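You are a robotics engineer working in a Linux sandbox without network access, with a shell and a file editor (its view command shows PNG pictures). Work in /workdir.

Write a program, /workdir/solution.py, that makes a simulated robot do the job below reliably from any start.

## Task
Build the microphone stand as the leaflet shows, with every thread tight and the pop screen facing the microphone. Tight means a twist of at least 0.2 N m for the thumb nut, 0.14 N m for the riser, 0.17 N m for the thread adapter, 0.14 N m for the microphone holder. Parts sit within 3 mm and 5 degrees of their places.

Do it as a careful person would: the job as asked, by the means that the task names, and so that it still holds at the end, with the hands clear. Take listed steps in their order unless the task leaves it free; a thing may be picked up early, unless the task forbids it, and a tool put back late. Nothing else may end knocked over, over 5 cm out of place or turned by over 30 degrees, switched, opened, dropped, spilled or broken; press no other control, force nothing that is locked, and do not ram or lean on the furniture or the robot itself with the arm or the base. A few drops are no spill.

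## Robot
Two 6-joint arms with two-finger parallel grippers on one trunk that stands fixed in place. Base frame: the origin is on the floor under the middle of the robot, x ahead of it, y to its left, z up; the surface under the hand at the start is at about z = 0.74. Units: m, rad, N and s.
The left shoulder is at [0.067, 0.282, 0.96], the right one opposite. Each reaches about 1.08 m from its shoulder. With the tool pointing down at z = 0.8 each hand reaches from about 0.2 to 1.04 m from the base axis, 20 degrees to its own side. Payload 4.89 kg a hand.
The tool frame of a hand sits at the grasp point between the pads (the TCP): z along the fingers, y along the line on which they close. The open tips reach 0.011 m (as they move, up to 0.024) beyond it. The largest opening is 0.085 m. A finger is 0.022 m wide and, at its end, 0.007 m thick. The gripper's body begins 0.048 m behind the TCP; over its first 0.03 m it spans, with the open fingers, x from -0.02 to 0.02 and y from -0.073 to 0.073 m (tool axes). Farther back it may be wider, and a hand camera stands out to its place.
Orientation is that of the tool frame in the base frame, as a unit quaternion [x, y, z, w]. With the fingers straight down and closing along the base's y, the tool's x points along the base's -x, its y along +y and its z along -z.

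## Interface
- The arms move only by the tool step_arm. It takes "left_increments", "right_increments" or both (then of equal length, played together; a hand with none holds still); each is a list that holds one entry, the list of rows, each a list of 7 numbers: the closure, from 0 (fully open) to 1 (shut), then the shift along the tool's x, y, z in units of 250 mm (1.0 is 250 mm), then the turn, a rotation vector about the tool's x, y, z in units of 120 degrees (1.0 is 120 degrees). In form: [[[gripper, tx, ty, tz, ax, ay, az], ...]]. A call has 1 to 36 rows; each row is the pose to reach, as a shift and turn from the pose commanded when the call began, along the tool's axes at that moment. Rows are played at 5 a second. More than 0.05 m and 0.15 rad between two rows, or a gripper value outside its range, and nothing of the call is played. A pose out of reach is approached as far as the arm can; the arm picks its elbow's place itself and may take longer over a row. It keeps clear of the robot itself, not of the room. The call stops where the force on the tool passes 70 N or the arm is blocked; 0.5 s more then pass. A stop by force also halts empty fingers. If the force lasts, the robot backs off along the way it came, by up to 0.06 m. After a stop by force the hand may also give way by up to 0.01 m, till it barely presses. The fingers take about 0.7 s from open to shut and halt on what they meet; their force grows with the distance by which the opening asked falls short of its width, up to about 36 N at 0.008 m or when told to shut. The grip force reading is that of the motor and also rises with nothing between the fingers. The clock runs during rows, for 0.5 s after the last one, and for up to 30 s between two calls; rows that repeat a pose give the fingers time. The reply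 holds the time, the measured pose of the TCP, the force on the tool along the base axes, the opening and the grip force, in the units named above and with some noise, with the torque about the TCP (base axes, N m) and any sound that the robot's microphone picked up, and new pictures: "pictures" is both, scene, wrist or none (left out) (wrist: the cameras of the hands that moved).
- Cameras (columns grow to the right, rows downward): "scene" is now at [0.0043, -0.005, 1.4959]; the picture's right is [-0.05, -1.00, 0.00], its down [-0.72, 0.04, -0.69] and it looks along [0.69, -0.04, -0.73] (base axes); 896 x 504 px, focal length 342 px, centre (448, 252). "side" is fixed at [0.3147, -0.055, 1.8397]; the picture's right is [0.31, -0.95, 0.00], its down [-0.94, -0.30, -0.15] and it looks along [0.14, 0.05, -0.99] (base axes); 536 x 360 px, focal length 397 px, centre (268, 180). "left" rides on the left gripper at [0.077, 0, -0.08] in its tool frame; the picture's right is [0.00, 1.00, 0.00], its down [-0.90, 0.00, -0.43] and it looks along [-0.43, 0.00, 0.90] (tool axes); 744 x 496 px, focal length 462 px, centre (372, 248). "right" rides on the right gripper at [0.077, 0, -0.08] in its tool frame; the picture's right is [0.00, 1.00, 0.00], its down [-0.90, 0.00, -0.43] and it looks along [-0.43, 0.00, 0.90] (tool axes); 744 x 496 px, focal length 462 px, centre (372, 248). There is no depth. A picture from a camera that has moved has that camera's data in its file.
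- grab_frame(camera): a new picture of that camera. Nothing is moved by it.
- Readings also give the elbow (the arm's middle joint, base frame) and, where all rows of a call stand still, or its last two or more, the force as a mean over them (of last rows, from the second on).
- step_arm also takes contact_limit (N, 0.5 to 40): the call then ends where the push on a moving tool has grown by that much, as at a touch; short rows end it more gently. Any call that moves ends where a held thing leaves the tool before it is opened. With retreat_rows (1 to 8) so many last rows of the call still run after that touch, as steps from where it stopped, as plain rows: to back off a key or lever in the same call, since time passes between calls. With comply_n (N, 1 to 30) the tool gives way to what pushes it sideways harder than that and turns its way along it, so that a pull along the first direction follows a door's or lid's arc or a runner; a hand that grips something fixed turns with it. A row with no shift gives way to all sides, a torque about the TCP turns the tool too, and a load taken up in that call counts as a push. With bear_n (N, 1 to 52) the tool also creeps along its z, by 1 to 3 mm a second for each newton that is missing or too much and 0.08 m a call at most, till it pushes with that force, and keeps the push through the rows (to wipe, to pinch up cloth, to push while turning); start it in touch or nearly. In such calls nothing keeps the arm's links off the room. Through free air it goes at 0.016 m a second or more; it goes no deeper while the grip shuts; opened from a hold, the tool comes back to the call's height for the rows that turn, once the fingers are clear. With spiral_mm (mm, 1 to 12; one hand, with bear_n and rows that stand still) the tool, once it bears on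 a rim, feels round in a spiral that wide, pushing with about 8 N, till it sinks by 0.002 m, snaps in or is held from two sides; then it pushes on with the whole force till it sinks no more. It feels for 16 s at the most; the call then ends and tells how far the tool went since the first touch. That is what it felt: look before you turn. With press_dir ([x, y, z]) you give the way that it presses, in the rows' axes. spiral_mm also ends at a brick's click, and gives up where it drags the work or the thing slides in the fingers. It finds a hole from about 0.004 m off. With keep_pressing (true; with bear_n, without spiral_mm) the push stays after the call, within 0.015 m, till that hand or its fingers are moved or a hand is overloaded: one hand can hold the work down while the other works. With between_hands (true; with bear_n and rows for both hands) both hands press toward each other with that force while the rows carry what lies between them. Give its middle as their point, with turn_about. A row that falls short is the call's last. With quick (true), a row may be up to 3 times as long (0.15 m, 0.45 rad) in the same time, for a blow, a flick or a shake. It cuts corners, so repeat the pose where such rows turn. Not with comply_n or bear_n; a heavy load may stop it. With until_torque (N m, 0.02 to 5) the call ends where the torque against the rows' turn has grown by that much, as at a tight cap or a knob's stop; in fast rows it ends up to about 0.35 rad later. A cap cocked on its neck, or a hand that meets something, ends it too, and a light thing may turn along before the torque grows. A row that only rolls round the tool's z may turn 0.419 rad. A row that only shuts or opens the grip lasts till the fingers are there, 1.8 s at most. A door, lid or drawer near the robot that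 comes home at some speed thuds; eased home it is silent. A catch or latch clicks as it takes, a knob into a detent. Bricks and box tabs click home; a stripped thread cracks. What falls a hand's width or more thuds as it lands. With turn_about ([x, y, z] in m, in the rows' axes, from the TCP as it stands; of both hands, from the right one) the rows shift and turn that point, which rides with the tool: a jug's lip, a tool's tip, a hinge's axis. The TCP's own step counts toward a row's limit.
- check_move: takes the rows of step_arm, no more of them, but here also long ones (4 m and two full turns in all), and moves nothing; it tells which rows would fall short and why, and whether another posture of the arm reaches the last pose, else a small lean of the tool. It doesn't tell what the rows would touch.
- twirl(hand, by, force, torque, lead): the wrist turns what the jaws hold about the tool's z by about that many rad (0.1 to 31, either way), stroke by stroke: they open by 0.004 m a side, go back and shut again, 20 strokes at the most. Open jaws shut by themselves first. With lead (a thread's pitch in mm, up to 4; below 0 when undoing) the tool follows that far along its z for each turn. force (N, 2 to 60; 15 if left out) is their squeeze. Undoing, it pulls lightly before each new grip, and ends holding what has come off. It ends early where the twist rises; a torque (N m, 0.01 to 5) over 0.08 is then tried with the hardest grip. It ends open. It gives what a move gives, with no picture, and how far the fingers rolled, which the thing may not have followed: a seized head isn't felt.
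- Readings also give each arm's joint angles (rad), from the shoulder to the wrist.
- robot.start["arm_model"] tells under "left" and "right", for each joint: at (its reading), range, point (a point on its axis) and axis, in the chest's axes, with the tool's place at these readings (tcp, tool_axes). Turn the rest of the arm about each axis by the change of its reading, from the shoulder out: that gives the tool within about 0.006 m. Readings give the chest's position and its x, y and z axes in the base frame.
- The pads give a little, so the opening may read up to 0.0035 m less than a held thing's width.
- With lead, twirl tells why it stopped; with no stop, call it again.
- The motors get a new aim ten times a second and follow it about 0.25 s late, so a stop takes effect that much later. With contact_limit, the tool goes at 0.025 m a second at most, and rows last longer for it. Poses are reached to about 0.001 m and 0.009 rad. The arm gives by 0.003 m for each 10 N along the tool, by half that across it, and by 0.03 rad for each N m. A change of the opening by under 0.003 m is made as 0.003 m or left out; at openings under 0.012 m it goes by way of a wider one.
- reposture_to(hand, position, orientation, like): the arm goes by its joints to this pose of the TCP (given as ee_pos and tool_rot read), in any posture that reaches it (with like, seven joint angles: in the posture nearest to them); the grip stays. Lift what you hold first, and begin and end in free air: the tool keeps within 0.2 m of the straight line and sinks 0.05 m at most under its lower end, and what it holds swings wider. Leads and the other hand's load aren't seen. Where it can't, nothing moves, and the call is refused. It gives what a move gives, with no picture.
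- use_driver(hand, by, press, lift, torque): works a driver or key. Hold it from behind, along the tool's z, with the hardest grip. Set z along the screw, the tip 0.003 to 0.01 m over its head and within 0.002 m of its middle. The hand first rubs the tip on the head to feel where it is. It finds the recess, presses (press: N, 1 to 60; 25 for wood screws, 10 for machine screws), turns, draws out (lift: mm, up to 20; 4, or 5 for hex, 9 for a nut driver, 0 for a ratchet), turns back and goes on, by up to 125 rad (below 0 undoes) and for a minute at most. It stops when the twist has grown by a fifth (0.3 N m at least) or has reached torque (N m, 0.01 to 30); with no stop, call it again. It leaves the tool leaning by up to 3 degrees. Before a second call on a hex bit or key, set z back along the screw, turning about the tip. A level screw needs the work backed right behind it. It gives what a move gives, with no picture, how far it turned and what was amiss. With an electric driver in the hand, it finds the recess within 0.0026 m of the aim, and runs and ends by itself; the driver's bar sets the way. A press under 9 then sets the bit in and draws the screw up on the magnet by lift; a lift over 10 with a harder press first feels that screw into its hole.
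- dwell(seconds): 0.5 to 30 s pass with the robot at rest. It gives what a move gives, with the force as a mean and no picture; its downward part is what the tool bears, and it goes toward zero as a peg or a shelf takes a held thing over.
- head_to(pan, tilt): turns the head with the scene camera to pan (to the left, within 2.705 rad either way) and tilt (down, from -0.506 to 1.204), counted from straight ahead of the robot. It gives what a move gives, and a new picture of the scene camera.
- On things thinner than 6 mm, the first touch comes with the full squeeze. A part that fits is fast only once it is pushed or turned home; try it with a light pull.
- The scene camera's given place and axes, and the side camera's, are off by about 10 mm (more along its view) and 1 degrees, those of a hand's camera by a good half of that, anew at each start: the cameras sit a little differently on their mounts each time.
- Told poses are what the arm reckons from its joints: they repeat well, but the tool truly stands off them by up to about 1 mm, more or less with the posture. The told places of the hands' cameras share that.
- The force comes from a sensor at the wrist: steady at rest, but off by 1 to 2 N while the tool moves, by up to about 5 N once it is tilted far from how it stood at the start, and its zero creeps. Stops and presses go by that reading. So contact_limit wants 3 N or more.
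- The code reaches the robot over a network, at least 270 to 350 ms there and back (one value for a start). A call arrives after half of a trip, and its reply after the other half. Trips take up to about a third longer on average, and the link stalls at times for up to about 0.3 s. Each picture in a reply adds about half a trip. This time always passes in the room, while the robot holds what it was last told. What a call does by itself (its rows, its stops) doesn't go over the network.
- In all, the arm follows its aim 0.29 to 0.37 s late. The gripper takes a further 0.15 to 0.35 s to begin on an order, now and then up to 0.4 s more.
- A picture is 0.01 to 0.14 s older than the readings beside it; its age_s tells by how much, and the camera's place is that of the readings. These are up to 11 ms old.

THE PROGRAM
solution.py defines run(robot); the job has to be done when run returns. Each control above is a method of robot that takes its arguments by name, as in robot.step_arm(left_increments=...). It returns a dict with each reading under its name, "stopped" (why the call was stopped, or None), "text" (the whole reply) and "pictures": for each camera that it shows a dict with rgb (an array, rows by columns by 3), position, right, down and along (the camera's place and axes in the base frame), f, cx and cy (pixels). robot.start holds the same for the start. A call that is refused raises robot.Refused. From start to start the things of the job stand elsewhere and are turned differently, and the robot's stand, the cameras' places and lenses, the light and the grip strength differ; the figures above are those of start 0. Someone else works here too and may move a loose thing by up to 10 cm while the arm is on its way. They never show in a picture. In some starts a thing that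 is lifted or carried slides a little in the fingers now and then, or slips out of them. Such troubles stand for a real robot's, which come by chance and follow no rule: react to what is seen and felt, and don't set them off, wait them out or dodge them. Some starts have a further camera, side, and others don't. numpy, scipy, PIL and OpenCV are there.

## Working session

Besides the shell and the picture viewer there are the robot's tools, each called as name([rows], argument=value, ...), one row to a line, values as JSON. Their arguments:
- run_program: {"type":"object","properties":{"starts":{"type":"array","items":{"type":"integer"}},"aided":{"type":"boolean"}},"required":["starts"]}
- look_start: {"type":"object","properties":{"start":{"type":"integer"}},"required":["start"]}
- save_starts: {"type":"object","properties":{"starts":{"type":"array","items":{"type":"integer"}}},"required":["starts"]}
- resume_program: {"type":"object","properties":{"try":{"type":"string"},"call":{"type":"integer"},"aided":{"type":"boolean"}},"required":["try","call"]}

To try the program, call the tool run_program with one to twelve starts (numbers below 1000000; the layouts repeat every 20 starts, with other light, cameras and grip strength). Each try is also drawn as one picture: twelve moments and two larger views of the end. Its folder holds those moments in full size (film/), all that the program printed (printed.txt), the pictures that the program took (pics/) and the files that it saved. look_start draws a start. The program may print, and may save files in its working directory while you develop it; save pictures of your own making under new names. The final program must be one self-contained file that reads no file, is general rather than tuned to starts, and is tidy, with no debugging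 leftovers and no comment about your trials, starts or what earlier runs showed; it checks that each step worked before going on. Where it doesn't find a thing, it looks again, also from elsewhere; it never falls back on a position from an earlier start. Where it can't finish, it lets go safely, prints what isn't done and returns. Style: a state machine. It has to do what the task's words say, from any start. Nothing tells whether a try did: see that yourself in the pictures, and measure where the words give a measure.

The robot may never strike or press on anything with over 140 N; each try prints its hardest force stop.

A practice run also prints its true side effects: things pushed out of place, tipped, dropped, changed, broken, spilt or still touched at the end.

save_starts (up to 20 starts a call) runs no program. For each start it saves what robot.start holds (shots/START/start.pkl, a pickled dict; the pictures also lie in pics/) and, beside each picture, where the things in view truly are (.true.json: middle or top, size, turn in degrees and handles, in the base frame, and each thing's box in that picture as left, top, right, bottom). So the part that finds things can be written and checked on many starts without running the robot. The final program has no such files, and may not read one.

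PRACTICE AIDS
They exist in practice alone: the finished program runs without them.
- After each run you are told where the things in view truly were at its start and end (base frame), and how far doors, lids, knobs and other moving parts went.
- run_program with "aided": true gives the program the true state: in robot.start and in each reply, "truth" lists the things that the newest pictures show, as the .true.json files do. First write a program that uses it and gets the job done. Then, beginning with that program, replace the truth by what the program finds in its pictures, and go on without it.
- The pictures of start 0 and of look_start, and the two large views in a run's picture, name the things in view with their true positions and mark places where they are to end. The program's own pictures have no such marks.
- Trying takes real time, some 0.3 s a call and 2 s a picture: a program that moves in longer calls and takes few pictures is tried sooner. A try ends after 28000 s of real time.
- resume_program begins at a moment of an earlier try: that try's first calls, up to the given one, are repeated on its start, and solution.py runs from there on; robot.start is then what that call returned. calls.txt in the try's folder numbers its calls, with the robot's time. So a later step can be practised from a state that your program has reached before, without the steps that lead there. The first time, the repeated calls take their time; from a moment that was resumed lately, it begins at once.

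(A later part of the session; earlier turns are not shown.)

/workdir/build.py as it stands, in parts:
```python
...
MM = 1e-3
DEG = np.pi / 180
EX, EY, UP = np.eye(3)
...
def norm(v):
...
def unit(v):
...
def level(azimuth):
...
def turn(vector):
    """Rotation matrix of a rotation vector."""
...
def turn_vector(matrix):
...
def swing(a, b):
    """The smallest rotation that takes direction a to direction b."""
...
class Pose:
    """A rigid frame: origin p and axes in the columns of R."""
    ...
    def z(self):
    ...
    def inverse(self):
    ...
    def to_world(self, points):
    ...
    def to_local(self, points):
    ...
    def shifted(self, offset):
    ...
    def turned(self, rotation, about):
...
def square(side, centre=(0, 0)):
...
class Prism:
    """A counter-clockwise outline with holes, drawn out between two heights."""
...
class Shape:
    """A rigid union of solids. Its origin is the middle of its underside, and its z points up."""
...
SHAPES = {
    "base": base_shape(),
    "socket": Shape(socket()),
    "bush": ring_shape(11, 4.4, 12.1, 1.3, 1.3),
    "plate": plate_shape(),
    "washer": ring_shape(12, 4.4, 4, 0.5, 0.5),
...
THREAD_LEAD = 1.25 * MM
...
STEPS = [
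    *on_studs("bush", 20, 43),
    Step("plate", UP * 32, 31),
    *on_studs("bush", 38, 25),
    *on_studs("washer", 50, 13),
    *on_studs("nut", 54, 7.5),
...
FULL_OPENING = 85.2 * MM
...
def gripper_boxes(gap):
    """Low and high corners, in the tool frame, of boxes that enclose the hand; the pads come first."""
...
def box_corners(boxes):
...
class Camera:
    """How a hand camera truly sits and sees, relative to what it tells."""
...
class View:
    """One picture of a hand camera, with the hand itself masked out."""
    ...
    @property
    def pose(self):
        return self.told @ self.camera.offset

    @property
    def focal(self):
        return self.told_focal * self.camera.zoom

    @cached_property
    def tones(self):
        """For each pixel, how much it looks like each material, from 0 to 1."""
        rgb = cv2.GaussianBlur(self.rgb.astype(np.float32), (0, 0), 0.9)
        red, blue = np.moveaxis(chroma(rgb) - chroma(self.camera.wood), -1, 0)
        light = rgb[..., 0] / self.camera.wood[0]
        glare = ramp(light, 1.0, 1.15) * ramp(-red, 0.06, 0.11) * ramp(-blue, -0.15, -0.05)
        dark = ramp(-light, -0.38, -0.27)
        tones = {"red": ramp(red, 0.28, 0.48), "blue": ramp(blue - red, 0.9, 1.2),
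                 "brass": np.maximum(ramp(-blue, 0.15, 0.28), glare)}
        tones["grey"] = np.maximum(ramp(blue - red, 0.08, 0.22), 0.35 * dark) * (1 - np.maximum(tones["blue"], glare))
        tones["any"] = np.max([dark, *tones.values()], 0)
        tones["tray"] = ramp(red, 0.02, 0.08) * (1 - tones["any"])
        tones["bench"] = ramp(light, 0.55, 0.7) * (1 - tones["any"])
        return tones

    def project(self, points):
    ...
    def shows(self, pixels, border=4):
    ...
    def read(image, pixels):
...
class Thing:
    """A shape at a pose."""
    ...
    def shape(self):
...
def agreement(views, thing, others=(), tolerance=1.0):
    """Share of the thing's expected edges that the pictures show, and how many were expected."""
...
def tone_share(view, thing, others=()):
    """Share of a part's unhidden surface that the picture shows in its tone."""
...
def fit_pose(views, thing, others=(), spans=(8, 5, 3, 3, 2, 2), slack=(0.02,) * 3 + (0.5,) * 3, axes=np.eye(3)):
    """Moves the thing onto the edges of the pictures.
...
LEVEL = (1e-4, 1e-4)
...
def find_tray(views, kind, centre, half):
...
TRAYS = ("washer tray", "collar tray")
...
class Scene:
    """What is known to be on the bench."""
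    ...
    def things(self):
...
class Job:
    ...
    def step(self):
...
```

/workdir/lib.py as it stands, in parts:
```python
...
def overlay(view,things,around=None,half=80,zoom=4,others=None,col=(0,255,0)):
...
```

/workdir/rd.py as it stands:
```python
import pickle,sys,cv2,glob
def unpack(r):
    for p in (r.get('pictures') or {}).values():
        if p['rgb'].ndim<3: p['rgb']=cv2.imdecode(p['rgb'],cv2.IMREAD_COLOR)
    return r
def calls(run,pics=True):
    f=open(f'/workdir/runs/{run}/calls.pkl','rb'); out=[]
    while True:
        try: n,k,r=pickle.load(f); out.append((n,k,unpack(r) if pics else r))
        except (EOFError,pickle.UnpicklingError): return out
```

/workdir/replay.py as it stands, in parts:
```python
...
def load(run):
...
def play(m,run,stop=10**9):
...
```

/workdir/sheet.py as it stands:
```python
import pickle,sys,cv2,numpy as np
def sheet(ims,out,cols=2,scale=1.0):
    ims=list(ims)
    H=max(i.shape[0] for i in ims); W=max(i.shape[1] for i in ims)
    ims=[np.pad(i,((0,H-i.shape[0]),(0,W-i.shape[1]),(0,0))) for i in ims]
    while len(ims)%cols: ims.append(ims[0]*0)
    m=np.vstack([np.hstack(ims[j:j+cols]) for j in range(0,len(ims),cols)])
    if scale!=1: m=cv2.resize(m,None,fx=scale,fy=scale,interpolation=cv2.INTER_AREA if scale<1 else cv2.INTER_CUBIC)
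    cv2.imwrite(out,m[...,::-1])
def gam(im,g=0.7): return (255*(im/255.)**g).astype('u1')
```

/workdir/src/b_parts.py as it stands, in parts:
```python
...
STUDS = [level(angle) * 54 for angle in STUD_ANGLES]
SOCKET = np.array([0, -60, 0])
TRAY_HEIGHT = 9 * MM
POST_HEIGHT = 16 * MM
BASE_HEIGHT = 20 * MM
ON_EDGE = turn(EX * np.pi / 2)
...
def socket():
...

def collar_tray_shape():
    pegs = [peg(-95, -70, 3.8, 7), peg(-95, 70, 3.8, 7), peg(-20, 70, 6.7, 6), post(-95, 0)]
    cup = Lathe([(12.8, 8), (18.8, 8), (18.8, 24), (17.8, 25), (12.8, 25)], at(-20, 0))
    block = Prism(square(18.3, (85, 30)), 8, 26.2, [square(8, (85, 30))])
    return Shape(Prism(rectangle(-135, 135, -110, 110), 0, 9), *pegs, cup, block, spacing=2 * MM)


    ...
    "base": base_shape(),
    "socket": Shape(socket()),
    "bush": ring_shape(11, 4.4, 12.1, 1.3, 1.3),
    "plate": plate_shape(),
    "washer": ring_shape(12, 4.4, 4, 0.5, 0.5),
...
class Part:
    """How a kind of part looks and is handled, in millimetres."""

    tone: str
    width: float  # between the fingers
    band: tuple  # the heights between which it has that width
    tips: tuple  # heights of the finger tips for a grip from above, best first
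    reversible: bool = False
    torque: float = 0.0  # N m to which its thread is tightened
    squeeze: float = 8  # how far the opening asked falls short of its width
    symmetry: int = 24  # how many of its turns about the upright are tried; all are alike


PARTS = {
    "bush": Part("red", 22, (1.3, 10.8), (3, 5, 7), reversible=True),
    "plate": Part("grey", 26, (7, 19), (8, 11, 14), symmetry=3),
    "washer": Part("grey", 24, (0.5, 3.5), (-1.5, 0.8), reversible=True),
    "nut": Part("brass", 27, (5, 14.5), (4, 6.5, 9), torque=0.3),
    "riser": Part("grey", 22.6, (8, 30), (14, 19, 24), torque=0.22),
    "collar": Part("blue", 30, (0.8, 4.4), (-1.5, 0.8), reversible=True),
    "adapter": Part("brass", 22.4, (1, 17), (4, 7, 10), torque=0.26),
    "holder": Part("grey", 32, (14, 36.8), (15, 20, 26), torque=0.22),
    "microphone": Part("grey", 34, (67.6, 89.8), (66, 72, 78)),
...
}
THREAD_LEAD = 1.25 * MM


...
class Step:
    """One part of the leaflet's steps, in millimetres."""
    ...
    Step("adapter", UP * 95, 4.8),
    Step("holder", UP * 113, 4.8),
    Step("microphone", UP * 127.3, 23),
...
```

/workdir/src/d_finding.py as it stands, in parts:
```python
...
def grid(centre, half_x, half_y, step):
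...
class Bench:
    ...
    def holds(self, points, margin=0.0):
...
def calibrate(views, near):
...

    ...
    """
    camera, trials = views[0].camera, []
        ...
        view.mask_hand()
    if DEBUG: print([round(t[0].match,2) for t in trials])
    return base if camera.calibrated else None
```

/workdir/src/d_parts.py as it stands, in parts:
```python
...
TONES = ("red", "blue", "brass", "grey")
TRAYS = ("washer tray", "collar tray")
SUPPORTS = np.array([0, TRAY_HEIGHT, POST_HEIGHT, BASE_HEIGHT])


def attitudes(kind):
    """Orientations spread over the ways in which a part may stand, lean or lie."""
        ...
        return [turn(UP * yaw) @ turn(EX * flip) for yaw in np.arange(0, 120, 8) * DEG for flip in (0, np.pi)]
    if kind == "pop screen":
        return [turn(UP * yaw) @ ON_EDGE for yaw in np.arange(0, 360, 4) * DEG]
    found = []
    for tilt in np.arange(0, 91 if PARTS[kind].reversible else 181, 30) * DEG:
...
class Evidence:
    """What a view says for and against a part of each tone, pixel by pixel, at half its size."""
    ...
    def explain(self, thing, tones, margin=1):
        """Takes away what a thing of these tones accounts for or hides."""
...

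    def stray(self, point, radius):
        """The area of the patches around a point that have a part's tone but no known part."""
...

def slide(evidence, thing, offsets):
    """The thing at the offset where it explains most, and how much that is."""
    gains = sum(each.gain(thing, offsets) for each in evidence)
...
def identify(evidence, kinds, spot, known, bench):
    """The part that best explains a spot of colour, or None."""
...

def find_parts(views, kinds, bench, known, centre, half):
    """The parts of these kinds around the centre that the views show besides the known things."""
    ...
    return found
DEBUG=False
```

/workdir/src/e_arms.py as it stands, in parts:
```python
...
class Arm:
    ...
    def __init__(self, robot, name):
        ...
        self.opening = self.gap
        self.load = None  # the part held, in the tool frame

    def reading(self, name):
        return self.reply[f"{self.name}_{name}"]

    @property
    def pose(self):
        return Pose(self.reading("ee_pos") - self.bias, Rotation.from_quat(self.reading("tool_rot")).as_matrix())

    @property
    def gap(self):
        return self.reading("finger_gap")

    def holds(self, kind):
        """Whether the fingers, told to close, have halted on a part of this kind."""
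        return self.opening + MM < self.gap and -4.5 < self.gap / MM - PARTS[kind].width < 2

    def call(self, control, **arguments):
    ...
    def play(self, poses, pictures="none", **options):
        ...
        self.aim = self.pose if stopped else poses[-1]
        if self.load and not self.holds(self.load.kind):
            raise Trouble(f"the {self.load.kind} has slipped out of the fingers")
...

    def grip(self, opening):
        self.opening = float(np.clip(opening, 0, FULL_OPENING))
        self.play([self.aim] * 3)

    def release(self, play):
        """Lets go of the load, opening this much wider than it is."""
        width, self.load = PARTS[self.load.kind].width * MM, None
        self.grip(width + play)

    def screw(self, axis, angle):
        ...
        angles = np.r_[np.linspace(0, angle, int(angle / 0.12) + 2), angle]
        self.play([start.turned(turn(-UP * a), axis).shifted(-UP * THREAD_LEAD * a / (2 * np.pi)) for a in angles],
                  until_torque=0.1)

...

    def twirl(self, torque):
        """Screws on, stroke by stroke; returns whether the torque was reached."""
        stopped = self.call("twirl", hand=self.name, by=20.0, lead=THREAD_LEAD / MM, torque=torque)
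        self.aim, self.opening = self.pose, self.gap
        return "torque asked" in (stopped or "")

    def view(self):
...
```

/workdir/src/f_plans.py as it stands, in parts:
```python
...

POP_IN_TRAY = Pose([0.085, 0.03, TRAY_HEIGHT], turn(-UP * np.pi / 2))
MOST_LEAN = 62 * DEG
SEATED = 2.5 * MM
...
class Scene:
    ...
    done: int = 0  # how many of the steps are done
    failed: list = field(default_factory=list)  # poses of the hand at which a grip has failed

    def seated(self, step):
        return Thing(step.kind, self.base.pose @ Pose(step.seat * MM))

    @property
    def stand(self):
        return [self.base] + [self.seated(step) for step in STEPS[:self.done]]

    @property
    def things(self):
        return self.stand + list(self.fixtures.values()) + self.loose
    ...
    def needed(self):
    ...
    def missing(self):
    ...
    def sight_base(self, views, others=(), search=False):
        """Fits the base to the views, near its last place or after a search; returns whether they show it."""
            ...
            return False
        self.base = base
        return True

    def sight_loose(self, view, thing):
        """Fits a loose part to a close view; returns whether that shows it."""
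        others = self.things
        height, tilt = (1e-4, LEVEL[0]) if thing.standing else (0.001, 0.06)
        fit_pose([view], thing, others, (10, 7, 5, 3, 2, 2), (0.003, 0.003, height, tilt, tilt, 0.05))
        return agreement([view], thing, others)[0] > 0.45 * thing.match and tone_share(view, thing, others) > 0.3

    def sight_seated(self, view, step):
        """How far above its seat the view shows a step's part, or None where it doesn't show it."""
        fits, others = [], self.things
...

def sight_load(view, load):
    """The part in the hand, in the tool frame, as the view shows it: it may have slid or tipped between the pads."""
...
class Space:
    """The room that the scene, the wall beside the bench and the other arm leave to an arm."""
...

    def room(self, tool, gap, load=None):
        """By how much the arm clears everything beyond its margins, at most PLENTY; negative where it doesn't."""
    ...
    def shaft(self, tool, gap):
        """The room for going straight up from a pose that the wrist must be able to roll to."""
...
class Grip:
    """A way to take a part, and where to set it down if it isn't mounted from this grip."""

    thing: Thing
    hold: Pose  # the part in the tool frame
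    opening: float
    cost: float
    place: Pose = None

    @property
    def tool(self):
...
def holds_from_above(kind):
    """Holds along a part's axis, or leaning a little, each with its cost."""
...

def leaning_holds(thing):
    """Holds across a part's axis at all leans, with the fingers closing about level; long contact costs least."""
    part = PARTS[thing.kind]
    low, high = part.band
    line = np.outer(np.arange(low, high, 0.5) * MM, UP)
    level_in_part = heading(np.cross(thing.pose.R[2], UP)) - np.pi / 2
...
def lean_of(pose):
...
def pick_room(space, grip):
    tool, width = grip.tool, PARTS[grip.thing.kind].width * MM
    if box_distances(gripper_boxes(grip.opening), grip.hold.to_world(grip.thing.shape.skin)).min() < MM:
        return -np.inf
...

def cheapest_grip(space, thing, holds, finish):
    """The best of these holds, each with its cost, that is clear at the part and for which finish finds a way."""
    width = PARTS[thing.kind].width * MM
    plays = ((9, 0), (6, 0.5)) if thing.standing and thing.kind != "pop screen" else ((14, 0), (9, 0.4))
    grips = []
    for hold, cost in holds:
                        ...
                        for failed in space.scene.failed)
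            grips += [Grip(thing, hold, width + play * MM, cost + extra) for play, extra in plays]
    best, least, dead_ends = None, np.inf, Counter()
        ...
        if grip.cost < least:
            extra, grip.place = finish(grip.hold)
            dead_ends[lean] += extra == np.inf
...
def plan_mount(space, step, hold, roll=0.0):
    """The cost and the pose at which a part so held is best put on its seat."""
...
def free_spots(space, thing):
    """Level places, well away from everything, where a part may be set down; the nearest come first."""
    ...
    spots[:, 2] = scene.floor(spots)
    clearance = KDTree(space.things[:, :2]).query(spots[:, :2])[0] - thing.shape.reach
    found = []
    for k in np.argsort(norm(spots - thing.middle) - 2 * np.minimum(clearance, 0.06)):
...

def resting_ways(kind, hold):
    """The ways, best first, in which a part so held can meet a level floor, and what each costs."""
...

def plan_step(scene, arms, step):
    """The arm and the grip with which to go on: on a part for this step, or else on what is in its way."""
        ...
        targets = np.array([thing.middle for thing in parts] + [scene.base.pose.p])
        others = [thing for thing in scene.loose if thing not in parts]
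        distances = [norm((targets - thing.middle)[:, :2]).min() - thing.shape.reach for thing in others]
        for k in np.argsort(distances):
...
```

```bash
cd /workdir && sleep 15; cat o1.txt | grep -v '^mount\|^the' | head -8; python3 - <<'E'
import rd,numpy as np
c=rd.calls('011_start11',pics=False)
print(c[305][2]['text']); print(c[305][2].keys()); print(c[305][2]['right_tool_rot'],c[305][2]['right_ee_pos'])
c=rd.calls('011_start3',pics=False)
print(c[348][2]['text'])
print(c[349][2]['text'][-300:])
E
```

```text
305 foot in seat [-0.42  0.76 15.78] tilt [-0.    0.11 -0.23] True
306 foot in seat [-0.75  0.36 46.08] tilt [-0.01  0.23 -0.23] False
308 foot in seat [-0.36  0.33 15.65] tilt [-0.    0.11 -0.06] True
309 foot in seat [-0.87  0.6  46.05] tilt [-0.01  0.23 -0.06] False
311 foot in seat [0.21 0.9  0.89] tilt [ 0.01 -0.23  0.07] False
sd [0.63 0.53 0.62 3.28 3.24 3.4 ]
still change sd [0.4  0.25 0.6  1.44 1.95 1.82] 81
21 False [-0.05  0.02  0.4   3.9  -0.88  1.61]
t: 1759.9
left_ee_pos: [0.2988, 0.3188, 1.2]
left_tool_rot: [-0.073, 0.997, -0.001, -0.001]
left_force: [-0.8, -0.7, -0.4]
left_moment: [0.11, -0.14, -0.03]
left_finger_gap: 0.0395
left_grip_force: 0.0
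left_joint angles: [-0.143, -0.616, 0.0, 1.834, 1.216, 1.569, 0.003]
left_elbow: [-0.1821, 0.3779, 1.3071]
right_ee_pos: [0.6861, -0.0704, 1.01]
right_tool_rot: [0.997, -0.071, -0.001, 0.0]
right_force: [0.8, -1.8, 0.2]
right_moment: [0.25, 0.05, 0.0]
right_finger_gap: 0.006
right_grip_force: 42.9
right_joint angles: [0.321, 0.543, 0.0, 1.213, 1.754, 1.569, -2.677]
right_elbow: [0.2659, -0.344, 1.3239]
right joints allow a turn about the tool's z of: [5.585, -0.349]
chest position: [-0.0, -0.0, 0.9602]
chest axes: [[1.0, 0.0, 0.0], [0.0, 1.0, 0.0], [0.0, 0.0, 1.0]]
head pan, tilt: [-0.089, 0.777]
stopped in row 11 (right hand): the force on the tool changed by as much as was asked; the commanded pose now lies on the row's line, as far along as the tool got
dict_keys(['stopped', 'text', 't', 'left_ee_pos', 'left_tool_rot', 'left_force', 'left_moment', 'left_finger_gap', 'left_grip_force', 'left_joint angles', 'left_elbow', 'right_ee_pos', 'right_tool_rot', 'right_force', 'right_moment', 'right_finger_gap', 'right_grip_force', 'right_joint angles', 'right_elbow', "right joints allow a turn about the tool's z of", 'chest position', 'chest axes', 'head pan, tilt', 'stopped in row 11 (right hand)', 'pictures'])
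[0.997, -0.071, -0.001, 0.0] [0.6861, -0.0704, 1.01]
t: 1945.5
left_ee_pos: [0.3001, 0.3194, 1.1998]
left_tool_rot: [-0.075, 0.997, -0.001, -0.001]
left_force: [0.4, 0.7, -0.7]
left_moment: [-0.11, 0.05, -0.02]
left_finger_gap: 0.0325
left_grip_force: 0.1
left_joint angles: [-0.148, -0.614, 0.0, 1.834, 1.218, 1.569, 0.002]
left_elbow: [-0.1811, 0.377, 1.307]
right_ee_pos: [0.6497, -0.0834, 1.0293]
right_tool_rot: [-0.695, 0.719, -0.001, 0.001]
right_force: [0.0, -1.0, 0.5]
right_moment: [0.16, -0.05, -0.02]
right_finger_gap: 0.0
right_grip_force: 31.7
right_joint angles: [0.321, 0.436, 0.0, 1.323, 1.765, 1.573, -1.215]
right_elbow: [0.2288, -0.357, 1.3449]
right joints allow a turn about the tool's z of: [4.189, -1.745]
chest position: [0.0001, -0.0002, 0.96]
chest axes: [[1.0, -0.0001, 0.0], [0.0001, 1.0, 0.0001], [0.0, -0.0001, 1.0]]
head pan, tilt: [0.103, 0.857]
stopped in row 5 (right hand): the held thing left the tool; the commanded pose is now the measured one
joint angles: [0.319, 0.436, 0.0, 1.325, 1.766, 1.569, -1.216]
right_elbow: [0.2279, -0.3571, 1.345]
right joints allow a turn about the tool's z of: [4.189, -1.745]
chest position: [0.0001, -0.0001, 0.96]
chest axes: [[1.0, 0.0, 0.0], [0.0, 1.0, 0.0], [0.0, 0.0, 1.0]]
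head pan, tilt: [0.103, 0.857]
```

```bash
cd /workdir && cp -r src src_v1 && python3 - <<'E'
import re
def sub(f,*pairs):
    s=open('src/'+f).read()
    for a,b in pairs:
        assert s.count(a)==1,(f,s.count(a),a)
        s=s.replace(a,b)
    open('src/'+f,'w').write(s)
sub('b_parts.py',
('''    torque: float = 0.0  # N m to which its thread is tightened
    squeeze: float = 8  # how far the opening asked falls short of its width
''','''    torque: float = 0.0  # N m to which its thread is tightened
    pitch: float = 0.0
    squeeze: float = 8  # how far the opening asked falls short of its width
    ease: float = 0  # how far the grip is eased for mounting, so that its hole stays round
'''),
('(3, 5, 7), reversible=True)','(3, 5, 7), reversible=True, ease=6)'),
('(4, 6.5, 9), torque=0.3)','(4, 6.5, 9), torque=0.3, pitch=1.25)'),
('(14, 19, 24), torque=0.22)','(14, 19, 24), torque=0.22, pitch=1.25)'),
('(4, 7, 10), torque=0.26)','(4, 7, 10), torque=0.26, pitch=1.59)'),
('(15, 20, 26), torque=0.22)','(15, 20, 26), torque=0.22, pitch=0.94)'),
('THREAD_LEAD = 1.25 * MM\n','POP_BY_SLEEVE = Part("grey", 13.6, (61, 94), ())\n'),
('Step("holder", UP * 113, 4.8)','Step("holder", UP * 113, 2.8)'),
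('''    "socket": Shape(socket()),
''','''    "socket": Shape(socket()),
    "block": Shape(tray_block()),
'''),
('''def collar_tray_shape():''','''def tray_block():
    return Prism(square(18.3, BLOCK[:2]), 8, 26.2, [square(8, BLOCK[:2])])


def collar_tray_shape():'''),
('''    block = Prism(square(18.3, (85, 30)), 8, 26.2, [square(8, (85, 30))])
''',''),
('*pegs, cup, block, spacing','*pegs, cup, tray_block(), spacing'),
('''SOCKET = np.array([0, -60, 0])
''','''SOCKET = np.array([0, -60, 0])  # for the pop screen, on the base
BLOCK = np.array([85, 30, 9])  # for the pop screen, on its tray
'''))
sub('d_finding.py',("    if DEBUG: print([round(t[0].match,2) for t in trials])\n",""))
s=open('src/d_parts.py').read()
s=re.sub(r'\n *if DEBUG:.*','',s).replace('DEBUG=False\n','')
s=s.replace('''    if kind == "pop screen":
        return [turn(UP * yaw) @ ON_EDGE for yaw in np.arange(0, 360, 4) * DEG]
''','')
a=s.index('    def stray('); b=s.index('\ndef slide(')
s=s[:a].rstrip()+'\n\n'+s[b:]
a=s.index('def find_parts(')
s=s[:a]+'''def floor_around(centre, bench, known):
    """A grid of places on the bench and the base, and which of them the leaflet leaves free."""
    floor = grid(np.r_[centre[:2], bench.height], SURVEY_RANGE, SURVEY_RANGE, 3 * MM)
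    free = bench.holds(floor)
    for thing in known:
        x, y, _ = np.moveaxis(thing.pose.to_local(floor), -1, 0)
        if thing.kind == "base":
            floor[..., 2] += BASE_HEIGHT * (np.hypot(x, y) < 70 * MM)
        elif thing.kind == "leaflet":
            free &= (x < 0) | (np.abs(y) > 0.225)
    return floor, free


def tone_strength(evidence, tone, points):
    """How well the views agree that the points have this tone and belong to nothing known."""
    votes, shown = np.sum([each.votes(tone, points) for each in evidence], 0)
    return votes / np.maximum(shown, min(len(evidence), 2))


def find_parts(views, kinds, bench, known, centre):
    """The small parts of these kinds around the centre that the views show besides the known things."""
    evidence = [Evidence(view, bench, known) for view in views]
    floor, free = floor_around(centre, bench, known)
    points = floor[:, :, None] + np.outer(np.arange(3, 40, 5) * MM, UP)
    found = []
    for tone in TONES:
        candidates = [kind for kind in kinds if PARTS[kind].tone == tone]
        untried = free.copy()
        for _ in range(16 * bool(candidates)):
            strength = cv2.GaussianBlur(tone_strength(evidence, tone, points), (0, 0), 2).max(-1) * untried
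            if strength.max() < 0.4:
                break
            spot = floor[np.unravel_index(strength.argmax(), strength.shape)]
            thing = identify(evidence, candidates, spot, known + found, bench)
            untried &= norm(floor - spot) > 12 * MM
            if thing:
                if PARTS[thing.kind].reversible and thing.pose.z[2] < 0:
                    thing.pose = thing.pose.turned(turn(thing.pose.R[:, 0] * np.pi), thing.middle)
                found.append(thing)
                for each in evidence:
                    each.explain(thing, (tone,))
    return found


def stem_scores(views, sleeve, directions):
    """For each direction, how well the views show the pop screen's thin stem and its disc along it."""
    heights = np.r_[6:160:6, 176:225:11] * MM
    points = sleeve + directions[:, None] * (heights - SLEEVE_HEIGHT)[:, None]
    total, count = 0.0, 0
    for view in views:
        aside = unit(np.cross(points - view.pose.p, directions[:, None])) * 12 * MM
        pixels = [view.project(points + aside * side) for side in (0, -1, 1)]
        on, left, right = [view.read(view.tones["any"], each) for each in pixels]
        shown = view.shows(pixels[0])
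        total += (np.where(heights < 0.165, on - (left + right) / 2, on) * shown).sum(1)
        count += shown.sum(1)
    return total / np.maximum(count, 0.5 * len(views) * len(heights))


def find_pop_screen(views, bench, known, centre):
    """The pop screen, however it lies or leans around the centre, or None. It is traced from its sleeve."""
    evidence = [Evidence(view, bench, known) for view in views]
    floor, free = floor_around(centre, bench, known)
    points = floor[:, :, None] + np.outer(np.arange(6, 90, 4) * MM, UP)
    strength = tone_strength(evidence, "grey", points) ** 2
    strength = (cv2.GaussianBlur(strength, (0, 0), 1.7) - cv2.GaussianBlur(strength, (0, 0), 6)) * free[..., None]
    directions = np.array([level(yaw) * np.sin(tilt) + UP * np.cos(tilt) for tilt in np.arange(0, 112, 2) * DEG
                           for yaw in np.linspace(0, 2 * np.pi, 1 + int(180 * np.sin(tilt)), endpoint=False)])
    stems = []
    while len(stems) < 16 and strength.max() > 0.15:
        sleeve = points[np.unravel_index(strength.argmax(), strength.shape)]
        strength *= norm(points - sleeve) > 8 * MM
        scores = stem_scores(views, sleeve, directions)
        stems.append((scores.max(), sleeve, directions[scores.argmax()]))
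    fits = []
    for _, sleeve, direction in sorted(stems, key=lambda stem: -stem[0])[:3]:
        for roll, along in product(np.arange(0, 180, 22.5) * DEG, (-7 * MM, 7 * MM)):
            pose = Pose(sleeve - direction * (SLEEVE_HEIGHT + along), swing(UP, direction) @ turn(UP * roll))
            thing = fit_pose(views, Thing("pop screen", pose), known, (10, 8, 6, 4, 3, 2), (0.01,) * 3 + (0.3,) * 3)
            thing.match = agreement(views, thing, known)[0]
            fits.append(thing)
    return max((thing for thing in fits if thing.match > 0.45), key=lambda thing: thing.match, default=None)
'''
s=s.replace('''SUPPORTS = np.array([0, TRAY_HEIGHT, POST_HEIGHT, BASE_HEIGHT])
''','''SUPPORTS = np.array([0, TRAY_HEIGHT, POST_HEIGHT, BASE_HEIGHT])
SLEEVE_HEIGHT = 77 * MM
SURVEY_RANGE = 0.25
''')
open('src/d_parts.py','w').write(s)
E
cat > grab.py <<'E'
"""replays a run and pickles the scene and views at every survey, load and seat sighting"""
import sys,pickle,copy,replay,numpy as np
run=sys.argv[1]; m=replay.load(run); out=[]
def P(p): return (p.p.copy(),p.R.copy())
def T(t): return dict(kind=t.kind,pose=P(t.pose),match=t.match,standing=t.standing)
def S(s): return dict(bench=(s.bench.height,s.bench.low,s.bench.high),base=T(s.base),fixtures={k:T(t) for k,t in s.fixtures.items()},loose=[T(t) for t in s.loose],done=s.done)
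oi=m.View.__init__
def init(self,picture,camera,gap): oi(self,picture,camera,gap); self.n=m.ROBOT.n; self.hand=m.JOB.arm.name
m.View.__init__=init
def V(v): return dict(n=v.n,hand=v.hand,gap=v.gap,offset=P(v.camera.offset),zoom=v.camera.zoom,wood=v.camera.wood)
def hook(owner,name,rec):
    old=getattr(owner,name)
    def new(*a,**k): out.append(dict(what=name,n=m.ROBOT.n,scene=S(m.JOB.scene),**rec(*a,**k))); return old(*a,**k)
    setattr(owner,name,new)
hook(m.Scene,'take_in',lambda s,views,c:dict(views=[V(v) for v in views],centre=c))
hook(m.Scene,'sight_seated',lambda s,view,step:dict(views=[V(v) for v in (view if isinstance(view,list) else [view])]))
hook(m.Scene,'sight_loose',lambda s,view,t:dict(views=[V(view)],thing=T(t)))
hook(m,'sight_load',lambda view,load,*a:dict(views=[V(view)],thing=T(load)))
replay.play(m,run); pickle.dump(out,open(f'/workdir/runs/{run}/moments.pkl','wb'))
E
cat >> lib.py <<'E'
import rd
_C={}
def calls(run):
    if run not in _C: _C[run]=rd.calls(run,pics=False)
    return _C[run]
def mkT(d): return Thing(d['kind'],Pose(*d['pose']),d['match'],d['standing'])
def moments(run,what=None):
    for e in pickle.load(open(f'/workdir/runs/{run}/moments.pkl','rb')):
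        if what is None or e['what']==what: yield e
def scene_of(e):
    s=e['scene']; return Scene(Bench(*s['bench']),mkT(s['base']),{k:mkT(t) for k,t in s['fixtures'].items()},[mkT(t) for t in s['loose']],s['done'])
def views_of(run,e):
    out=[]
    for v in e['views']:
        c=Camera(); c.offset=Pose(*v['offset']); c.zoom=v['zoom']; c.wood=v['wood']; c.calibrated=True
        out.append(View(rd.unpack(calls(run)[v['n']][2])['pictures'][v['hand']],c,v['gap']))
    return out
E
(python3 grab.py 011_start0; python3 grab.py 011_start11) >/dev/null 2>o1.txt & (python3 grab.py 011_start3; python3 grab.py 011_start17) > /dev/null 2>o2.txt; wait; cat o1.txt o2.txt; ls runs/011*/moments.pkl
```

```text
runs/011_start0/moments.pkl
runs/011_start11/moments.pkl
runs/011_start17/moments.pkl
runs/011_start3/moments.pkl
```

```bash
cd /workdir && cat > ed.py <<'E'
def sub(f,*pairs):
    s=open('/workdir/src/'+f).read()
    for a,b in pairs:
        assert s.count(a)==1,(f,s.count(a),a)
        s=s.replace(a,b)
    open('/workdir/src/'+f,'w').write(s)
def between(f,a,b,new):
    s=open('/workdir/src/'+f).read()
    assert s.count(a)==1,(f,s.count(a),a)
    i=s.index(a); j=s.index(b,i+1) if b else len(s)
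    open('/workdir/src/'+f,'w').write(s[:i]+new+s[j:])
E
python3 - <<'E'
from ed import *
f='f_plans.py'
sub(f,('POP_IN_TRAY = Pose([0.085, 0.03, TRAY_HEIGHT], turn(-UP * np.pi / 2))\n',''),
('''    failed: list = field(default_factory=list)  # poses of the hand at which a grip has failed

    def seated(self, step):
        return Thing(step.kind, self.base.pose @ Pose(step.seat * MM))
''','''    failed: list = field(default_factory=list)  # poses of the hand at which a grip has failed
    column: Pose = field(default_factory=Pose)  # how the plate, with all that it carries, sits off the base's middle

    def seated(self, step):
        frame = self.base.pose if step.seat[:2].any() else self.base.pose @ self.column
        return Thing(step.kind, frame @ Pose(step.seat * MM))

    def in_block(self, quarters):
        """The pose of the pop screen in the block on its tray."""
        return self.fixtures["collar tray"].pose @ Pose(BLOCK * MM, turn(UP * quarters * np.pi / 2))
'''),
('''        self.base = base
        return True
''','''        self.base = base
        for plate in (thing for thing in hiding if thing.kind == "plate" and thing not in others):
            fit_pose(views, plate, hiding, (4, 3, 2, 2), (0.0004, 0.0004, 1e-4, *LEVEL, 0.01))
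            self.column = Pose(base.pose.to_local(plate.pose.p) * [1, 1, 0])
        return True

    def sight_block(self, view, load):
        """Corrects the place of the pop screen's tray by a close view of its block."""
        tray = self.fixtures["collar tray"]
        block = fit_pose([view], Thing("block", tray.pose), [load], slack=(0.001, 0.001, 1e-4, *LEVEL, 0.003))
        tray.pose = block.pose
'''))
between(f,'    def sight_seated(','def sight_load(','''    def sight_seated(self, views, step):
        """How far above its seat the views show a step's part, or None where they don't show it."""
        fits, others, seat = [], self.things, self.seated(step).pose
        for rise in np.arange(0, step.entry + 3, 3) * MM:
            thing = Thing(step.kind, seat.shifted(UP * rise))
            if step.kind == "pop screen":
                thing = fit_socketed(views, thing.pose, others)
            else:
                fit_pose(views, thing, others, (5, 3, 2, 2), (0.0003, 0.0003, 0.002, 0.003, 0.003, 0.01))
            match, offset = agreement(views, thing, others)[0], thing.pose.p - seat.p
            if match > 0.3 and tone_share(views[-1], thing, others) > 0.4 and norm(offset[:2]) < 4 * MM:
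                fits.append((match + 0.12 * (abs(offset[2]) < SEATED), offset[2]))
        return max(fits)[1] if fits else None

    def take_in(self, views, centre):
        """Brings the scene up to date with views of the region around the centre."""
        if agreement(views, self.base, self.things)[1] > 250 and not self.sight_base(views, self.loose):
            self.sight_base(views, search=True)
        for kind in TRAYS:
            tray = self.fixtures[kind]
            if norm(tray.pose.p - centre) < 0.12:
                self.fixtures[kind] = find_tray(views, kind, tray.pose.p, (0.12, 0.12)) or tray
        unseen, found, things = [], [], self.things
        for thing in self.loose:
            match, expected = agreement(views, thing, things)
            if expected < 25 or np.abs(thing.middle - centre)[:2].max() > SURVEY_RANGE - 0.02:
                unseen.append(thing)
            elif match > 0.75 * thing.match:
                found.append(thing)
        self.loose = found + unseen
        if self.missing["pop screen"]:
            fits = [fit_socketed(views, self.in_block(quarters), self.things) for quarters in (0, 1)]
            pop = max(fits, key=lambda thing: thing.match)
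            if pop.match < 0.45:
                pop = find_pop_screen(views, self.bench, self.things, centre)
            if pop:
                found.append(pop)
                self.loose.append(pop)
        found += find_parts(views, [kind for kind in self.needed if kind != "pop screen"], self.bench, self.things, centre)
        ranked = sorted(found + unseen, key=lambda thing: 0.1 * (thing in unseen) - thing.match)
        self.loose = [thing for kind, count in self.needed.items()
                      for thing in [each for each in ranked if each.kind == kind][:count]]


def fit_socketed(views, pose, others):
    """The pop screen in a socket at about this pose, leaning as far as the socket's play allows."""
    fits = []
    for lean in (np.zeros(3), EX, -EX, EY, -EY):
        thing = Thing("pop screen", pose @ Pose(R=turn(lean * 1.6 * DEG)))
        fit_pose(views, thing, others, (8, 5, 3, 2, 2), (0.001, 0.001, 0.001, 0.01, 0.01, 0.05))
        match, expected = agreement(views, thing, others)
        thing.match = match * (expected > 60)
        fits.append(thing)
    return max(fits, key=lambda thing: thing.match)


''')
E
cat > t1.py <<'E'
from lib import *
for run in ('011_start0','011_start17','011_start11','011_start3'):
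    print('==',run)
    for e in moments(run,'sight_seated'):
        sc=scene_of(e); step=STEPS[sc.done]
        if sc.done<10: continue
        v=views_of(run,e); r0=sc.sight_seated(v,step); sc.sight_base(v,[sc.seated(step)]); r=sc.sight_seated(v,step)
        x=''
        if step.kind=='pop screen':
            t=fit_socketed(v,sc.seated(step).pose,sc.things); s=sc.seated(step).pose; x=(round(t.match,2),s.to_local(t.pose.p)*1e3,turn_vector(s.R.T@t.pose.R)/DEG)
        print(e['n'],step.kind,r0 and round(r0*1e3,1),r and round(r*1e3,1),sc.column.p[:2]*1e3,x)
E
cat > t2.py <<'E'
from lib import *
run=sys.argv[1]; ims=[]
for e in moments(run,'take_in'):
    sc=scene_of(e)
    if sc.done<19: continue
    v=views_of(run,e); t0=time.time(); p=find_pop_screen(v,sc.bench,sc.things,e['centre'])
    print(e['n'],e['centre'][:2],p and (p.middle,round(p.pose.tilt/DEG),round(p.match,2),p.pose.R[:,1]),round(time.time()-t0,1))
    if p and len(ims)<3: ims+=[overlay(x,[p],half=170,zoom=1.5,others=sc.things) for x in v]
if ims: sheet(ims,'v.png',3)
E
python3 t1.py > o1.txt & python3 t2.py 011_start3; wait; cat o1.txt
```

```text
356 [ 0.65 -0.08] (array([ 0.65, -0.03,  0.79]), 78, np.float64(0.76), array([-1., -0., -0.])) 13.3
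360 [ 0.56 -0.18] (array([ 0.65, -0.03,  0.79]), 78, np.float64(0.74), array([-1.  , -0.  ,  0.01])) 10.4
363 [0.59 0.06] (array([ 0.65, -0.03,  0.79]), 79, np.float64(0.75), array([-1., -0.,  0.])) 12.8
369 [0.57 0.33] None 0.3
373 [ 0.56 -0.18] (array([ 0.65, -0.03,  0.79]), 78, np.float64(0.77), array([-1., -0.,  0.])) 10.9
377 [ 0.5  -0.08] (array([ 0.65, -0.03,  0.79]), 79, np.float64(0.8), array([-1.  , -0.  ,  0.01])) 12.6
380 [ 0.5  -0.37] None 6.2
384 [ 0.91 -0.08] None 10.1
387 [ 0.91 -0.37] None 5.8
391 [0.5  0.22] None 7.8
395 [0.66 0.  ] (array([ 0.65, -0.02,  0.8 ]), 77, np.float64(0.46), array([-1.  , -0.01,  0.  ])) 14.9
399 [0.91 0.22] None 0.3
402 [0.5  0.52] None 0.3
406 [0.91 0.52] None 0.3
== 011_start0
182 nut 0.3 0.2 [-0.16  0.08] 
199 nut 0.4 0.6 [-0.31  0.41] 
232 nut 0.3 0.2 [-0.09  0.13] 
249 riser 0.3 0.3 [-0.14  0.09] 
259 collar -0.1 -0.0 [-0.16  0.06] 
275 adapter 0.4 0.5 [-0.18  0.08] 
308 holder -0.1 -0.2 [-0.    0.17] 
318 microphone 0.3 0.0 [0.08 0.23] 
328 windscreen 0.7 0.4 [-0.3   0.16] 
338 pop screen 0.0 0.1 [-0.35  0.15] (np.float64(0.44), array([0.08, 0.14, 0.05]), array([-1.79, -0.07, -1.59]))
339 pop screen 0.2 0.2 [-0.2 -0. ] (np.float64(0.78), array([ 0.24, -0.49,  0.16]), array([-2.4 , -0.02,  0.36]))
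340 pop screen 0.3 0.3 [-0.07  0.28] (np.float64(0.7), array([-0.18, -0.75,  0.28]), array([-2.44, -0.04, -0.08]))
342 pop screen -0.4 -0.4 [-0.11 -0.  ] (np.float64(0.77), array([ 0.26, -0.68, -0.35]), array([-2.22, -0.08, -0.06]))
== 011_start17
182 nut 0.3 0.3 [0.47 0.45] 
199 nut 0.5 0.5 [0.39 0.86] 
216 nut 0.5 0.5 [0.25 0.42] 
231 riser 1.6 0.6 [0.33 0.52] 
241 collar 0.5 -0.0 [0.48 0.47] 
259 adapter 1.3 0.7 [0.41 0.35] 
275 holder 0.9 0.3 [0.38 0.44] 
285 microphone 0.7 0.2 [0.36 0.41] 
295 windscreen 0.9 0.6 [0.37 0.32] 
305 pop screen 0.1 0.1 [0.44 0.42] (np.float64(0.82), array([ 0.19, -0.53,  0.09]), array([-0.16,  1.78, -0.01]))
== 011_start11
132 nut 0.6 0.6 [0.33 0.17] 
150 nut 0.6 0.6 [0.53 0.18] 
184 nut 0.4 0.4 [0.62 0.31] 
218 riser 1.8 0.9 [0.44 0.38] 
228 collar -0.2 -0.8 [0.4  0.33] 
244 adapter 2.1 1.1 [0.44 0.36] 
260 holder 1.0 0.4 [0.32 0.24] 
270 microphone 1.2 0.8 [0.52 0.56] 
297 windscreen 0.9 0.6 [0.33 0.13] 
313 pop screen 0.1 0.1 [0.02 0.27] (np.float64(0.63), array([ 0.03, -0.56,  0.09]), array([-0.2 , -0.14, -1.07]))
== 011_start3
143 nut 0.2 0.5 [-0.48  0.14] 
174 nut 0.3 0.3 [-0.34  0.11] 
207 nut 0.3 0.2 [-0.44  0.36] 
259 riser 0.1 0.2 [-0.3   0.09] 
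270 collar -0.5 -0.1 [-0.21  0.27] 
300 adapter 0.6 0.5 [-0.35  0.08] 
316 holder 0.0 -0.0 [0.16 0.08] 
326 microphone -0.2 -0.2 [-0.07  0.02] 
341 windscreen 0.5 0.6 [ 0.05 -0.02] 
```

```bash
cd /workdir && python3 - <<'E'
from ed import *
f='f_plans.py'
sub(f,
('''    def room(self, tool, gap, load=None):''','''    @cached_property
    def plan_view(self):
        return KDTree(self.things[:, :2])

    def clearance(self, points):
        """How far each of the points is from the nearest thing, as seen from above."""
        return self.plan_view.query(points[:, :2])[0]

    def room(self, tool, gap, load=None):'''),
('''    thing: Thing
    hold: Pose  # the part in the tool frame
    opening: float
    cost: float
    place: Pose = None
''','''    thing: Thing
    part: Part
    hold: Pose  # the part in the tool frame
    opening: float
    cost: float = 0.0
    place: Pose = None
'''),
('''def leaning_holds(thing):''','''def leaning_holds(thing, part):'''),
('''    part = PARTS[thing.kind]
    low, high = part.band
''','''    low, high = part.band
'''),
('''    tool, width = grip.tool, PARTS[grip.thing.kind].width * MM
''','''    tool, width = grip.tool, grip.part.width * MM
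'''),
('''def cheapest_grip(space, thing, holds, finish):''','''def cheapest_grip(space, thing, part, holds, finish):'''),
('''    width = PARTS[thing.kind].width * MM
    plays = ((9, 0), (6, 0.5)) if thing.standing and thing.kind != "pop screen" else ((14, 0), (9, 0.4))
''','''    plays = ((9, 0), (6, 0.5)) if thing.standing else ((14, 0), (9, 0.4))
'''),
('Grip(thing, hold, width + play * MM, cost + extra)','Grip(thing, part, hold, (part.width + play) * MM, cost + extra)'),
('''    clearance = KDTree(space.things[:, :2]).query(spots[:, :2])[0] - thing.shape.reach
''','''    clearance = space.clearance(spots) - min(thing.shape.reach, 0.045)
'''))
between(f,'def resting_ways(','def plan_step(','''def resting_ways(grip):
    """The ways, best first, in which a part so held can meet a level floor, and what each costs."""
    kind, part, closing = grip.thing.kind, grip.part, grip.hold.R[1]
    quarters = [(0, 0)] + [(2, 0)] * part.reversible + [(1, 4), (-1, 4)] * (kind != "plate")
    boxes = [box_corners(gripper_boxes((part.width + play) * MM)) for play in (0, 14)]
    for quarter, cost in quarters:
        rotation = turn(closing * quarter * np.pi / 2)
        waist = rotation[:, 2] * np.mean(part.band) * MM
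        resting = Pose([*-waist[:2], -(SHAPES[kind].skin @ rotation[2]).min()], rotation)
        tool = resting @ grip.hold.inverse()
        if lean_of(tool) < MOST_LEAN and (tool.to_world(boxes)[..., 2].min((0, 2)) > Space.MARGINS - MM).all():
            yield resting, cost + 0.5 * lean_of(tool) ** 2


def room_to_stand_up(space, spot, axis):
    """Whether the hand, its camera uppermost, can come at a part lying along this axis from over its top end."""
    across = unit(np.cross(UP, axis))
    for lean, back in product((45 * DEG, 58 * DEG), (0.015, 0.09)):
        pointing = -UP * np.cos(lean) - axis * np.sin(lean)
        tool = Pose(spot + UP * 0.02 - pointing * back, np.c_[np.cross(across, pointing), across, pointing])
        if abs(space.linkage.roll(tool)) > 2.2 or space.shaft(tool, 0.04) < 8 * MM:
            return False
    return True


def plan_place(space, grip, spots):
    """The cost and the pose at which a part so held is best set down: upright, or else on its side."""
    scene, skin, gap = space.scene, grip.thing.shape.skin, (grip.part.width + 14) * MM
    for resting, cost in resting_ways(grip):
        upright = abs(resting.z[2]) > 0.5
        in_block = upright and grip.thing.kind == "pop screen"
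        for spot in [None] if in_block else spots:
            if in_block:
                goals = [scene.in_block(quarters) for quarters in range(4)]
            else:
                goals = [Pose(spot, turn(UP * yaw)) @ resting for yaw in np.arange(0, 360, 15) * DEG]
                goals = [goal for goal in goals if scene.bench.holds(goal.to_world(skin), 0.03).all()
                         and space.clearance(goal.to_world(skin[::7])).min() > 8 * MM]
            for goal in sorted(goals, key=lambda goal: abs(space.linkage.roll(goal @ grip.hold.inverse()))):
                tool = goal @ grip.hold.inverse()
                if (all(space.shaft(tool.shifted(-tool.z * back), gap) > 4 * MM for back in (0, grip.standoff))
                        and (upright or room_to_stand_up(space, spot, goal.z))):
                    return cost, goal
    return np.inf, None


def plan_direct(space, thing, step):
    """A grip from which the part can be mounted at once, or None."""
    part = PARTS[thing.kind]
    if not thing.standing and (part.torque or thing.pose.tilt > (50 if thing.kind == "pop screen" else 15) * DEG):
        return None
    return cheapest_grip(space, thing, part, holds_from_above(thing.kind),
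                         lambda grip: (plan_mount(space, step, grip.hold)[0], None))


def plan_shift(space, thing):
    """A grip with which the part can be set down at a free place, or None."""
    def finish(grip):
        cost, place = plan_place(space, grip, spots)
        return cost - next(resting_ways(grip))[1], place

    spots = free_spots(space, thing)
    if thing.kind == "pop screen":
        part, holds = POP_BY_SLEEVE, leaning_holds(thing, POP_BY_SLEEVE)
    else:
        part = PARTS[thing.kind]
        holds = holds_from_above(thing.kind) + (leaning_holds(thing, part) if thing.shape.round else [])
    holds = [(hold, cost + way[1]) for hold, cost in holds if lean_of(thing.pose @ hold.inverse()) < MOST_LEAN
             for way in islice(resting_ways(Grip(thing, part, hold, 0.0)), 1)]
    return cheapest_grip(space, thing, part, holds, finish)


''')
sub(f,('extra, grip.place = finish(grip.hold)','extra, grip.place = finish(grip)'),
('''        others = [thing for thing in scene.loose if thing not in parts]
''','''        others = [thing for thing in scene.loose if thing not in parts and thing.kind != "pop screen"]
'''))

f='e_arms.py'
sub(f,
('''        self.load = None  # the part held, in the tool frame
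''','''        self.load = None  # the part held, in the tool frame
        self.part = None  # how it is held
'''),
('''    def holds(self, kind):
        """Whether the fingers, told to close, have halted on a part of this kind."""
        return self.opening + MM < self.gap and -4.5 < self.gap / MM - PARTS[kind].width < 2
''','''    def holds(self):
        """Whether the fingers, told to close, have halted on the part; an eased grip doesn't tell."""
        eased = self.part.width - self.opening / MM < 3
        return eased or (self.opening + MM < self.gap and -4.5 < self.gap / MM - self.part.width < 2)
'''),
('self.load and not self.holds(self.load.kind)','self.load and not self.holds()'),
('''    def grip(self, opening):
        self.opening = float(np.clip(opening, 0, FULL_OPENING))
        self.play([self.aim] * 3)
''','''    def grip(self, opening):
        self.opening = float(np.clip(opening, 0, FULL_OPENING))
        self.play([self.aim] * 3)

    def squeeze(self, ease=0):
        self.grip((self.part.width - self.part.squeeze + ease) * MM)
'''),
('''        width, self.load = PARTS[self.load.kind].width * MM, None
        self.grip(width + play)
''','''        self.load = None
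        self.grip(self.part.width * MM + play)

    def seek(self, radius):
        """Bears down lightly and circles, so that the foot of the load can sink into a hole nearby."""
        start, foot = self.aim, (self.aim @ self.load.pose).p
        rows = [start.turned(turn(UP * 0.05 * np.sin(5 * np.pi * s)), foot).shifted(level(8 * np.pi * s) * radius * s)
                for s in np.linspace(0, 1, 33)]
        self.play(rows + [start] * 2, bear_n=max(2.0 + self.reading("force")[2], 1.0), press_dir=(-start.R[2]).tolist())
        self.aim = Pose([*start.p[:2], self.pose.p[2]], start.R)
'''),
('''        self.play([start.turned(turn(-UP * a), axis).shifted(-UP * THREAD_LEAD * a / (2 * np.pi)) for a in angles],
                  until_torque=0.1)''','''        lead = -UP * self.part.pitch * MM / (2 * np.pi)
        self.play([start.turned(turn(-UP * a), axis).shifted(lead * a) for a in angles], until_torque=0.1)'''),
('''    def twirl(self, torque):
        """Screws on, stroke by stroke; returns whether the torque was reached."""
        stopped = self.call("twirl", hand=self.name, by=20.0, lead=THREAD_LEAD / MM, torque=torque)
        self.aim, self.opening = self.pose, self.gap
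        return "torque asked" in (stopped or "")
''','''    def twirl(self):
        """Screws on, stroke by stroke; returns how far the fingers rolled and whether the torque was reached."""
        stopped = self.call("twirl", hand=self.name, by=20.0, lead=self.part.pitch, torque=self.part.torque)
        self.aim, self.opening = self.pose, self.gap
        return self.reply["fingers rolled"], "torque asked" in (stopped or "")
'''))
E
python3 - <<'E'
import rd
c=rd.calls('011_start11',pics=False)
for n,k,r in c:
    if n=='twirl': print({k:v for k,v in r.items() if not k.startswith(('left','right','chest','text'))})
E
```

```text
{'stopped': None, 't': 563.3, 'head pan, tilt': [-0.089, 0.777], 'fingers rolled': 18.151, 'strokes': 7, 'pictures': {}}
{'stopped': None, 't': 626.2, 'head pan, tilt': [-0.089, 0.777], 'fingers rolled': 15.708, 'strokes': 6, 'pictures': {}}
{'stopped': 'the twist at the wrist rose to the torque asked for', 't': 650.1, 'head pan, tilt': [-0.089, 0.777], 'fingers rolled': 1.431, 'strokes': 3, 'pictures': {}}
{'stopped': None, 't': 758.6, 'head pan, tilt': [-0.089, 0.777], 'fingers rolled': 15.533, 'strokes': 6, 'pictures': {}}
{'stopped': None, 't': 823.4, 'head pan, tilt': [-0.089, 0.777], 'fingers rolled': 15.708, 'strokes': 6, 'pictures': {}}
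{'stopped': 'the twist at the wrist rose to the torque asked for', 't': 858.4, 'head pan, tilt': [-0.089, 0.777], 'fingers rolled': 3.56, 'strokes': 4, 'pictures': {}}
{'stopped': None, 't': 1017.8, 'head pan, tilt': [-0.089, 0.777], 'fingers rolled': 16.057, 'strokes': 6, 'pictures': {}}
{'stopped': None, 't': 1080.0, 'head pan, tilt': [-0.089, 0.777], 'fingers rolled': 15.708, 'strokes': 6, 'pictures': {}}
{'stopped': 'the twist at the wrist rose to the torque asked for', 't': 1114.4, 'head pan, tilt': [-0.089, 0.777], 'fingers rolled': 3.176, 'strokes': 4, 'pictures': {}}
{'stopped': None, 't': 1282.2, 'head pan, tilt': [-0.089, 0.777], 'fingers rolled': 15.708, 'strokes': 6, 'pictures': {}}
{'stopped': 'the twist at the wrist rose to the torque asked for', 't': 1326.4, 'head pan, tilt': [-0.089, 0.777], 'fingers rolled': 6.318, 'strokes': 5, 'pictures': {}}
{'stopped': None, 't': 1460.0, 'head pan, tilt': [-0.089, 0.777], 'fingers rolled': 15.708, 'strokes': 6, 'pictures': {}}
{'stopped': 'the twist at the wrist rose to the torque asked for', 't': 1481.0, 'head pan, tilt': [-0.089, 0.777], 'fingers rolled': 0.175, 'strokes': 2, 'pictures': {}}
{'stopped': None, 't': 1586.8, 'head pan, tilt': [-0.089, 0.777], 'fingers rolled': 15.533, 'strokes': 6, 'pictures': {}}
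{'stopped': 'the twist at the wrist rose to the torque asked for', 't': 1609.1, 'head pan, tilt': [-0.089, 0.777], 'fingers rolled': 0.157, 'strokes': 2, 'pictures': {}}
```

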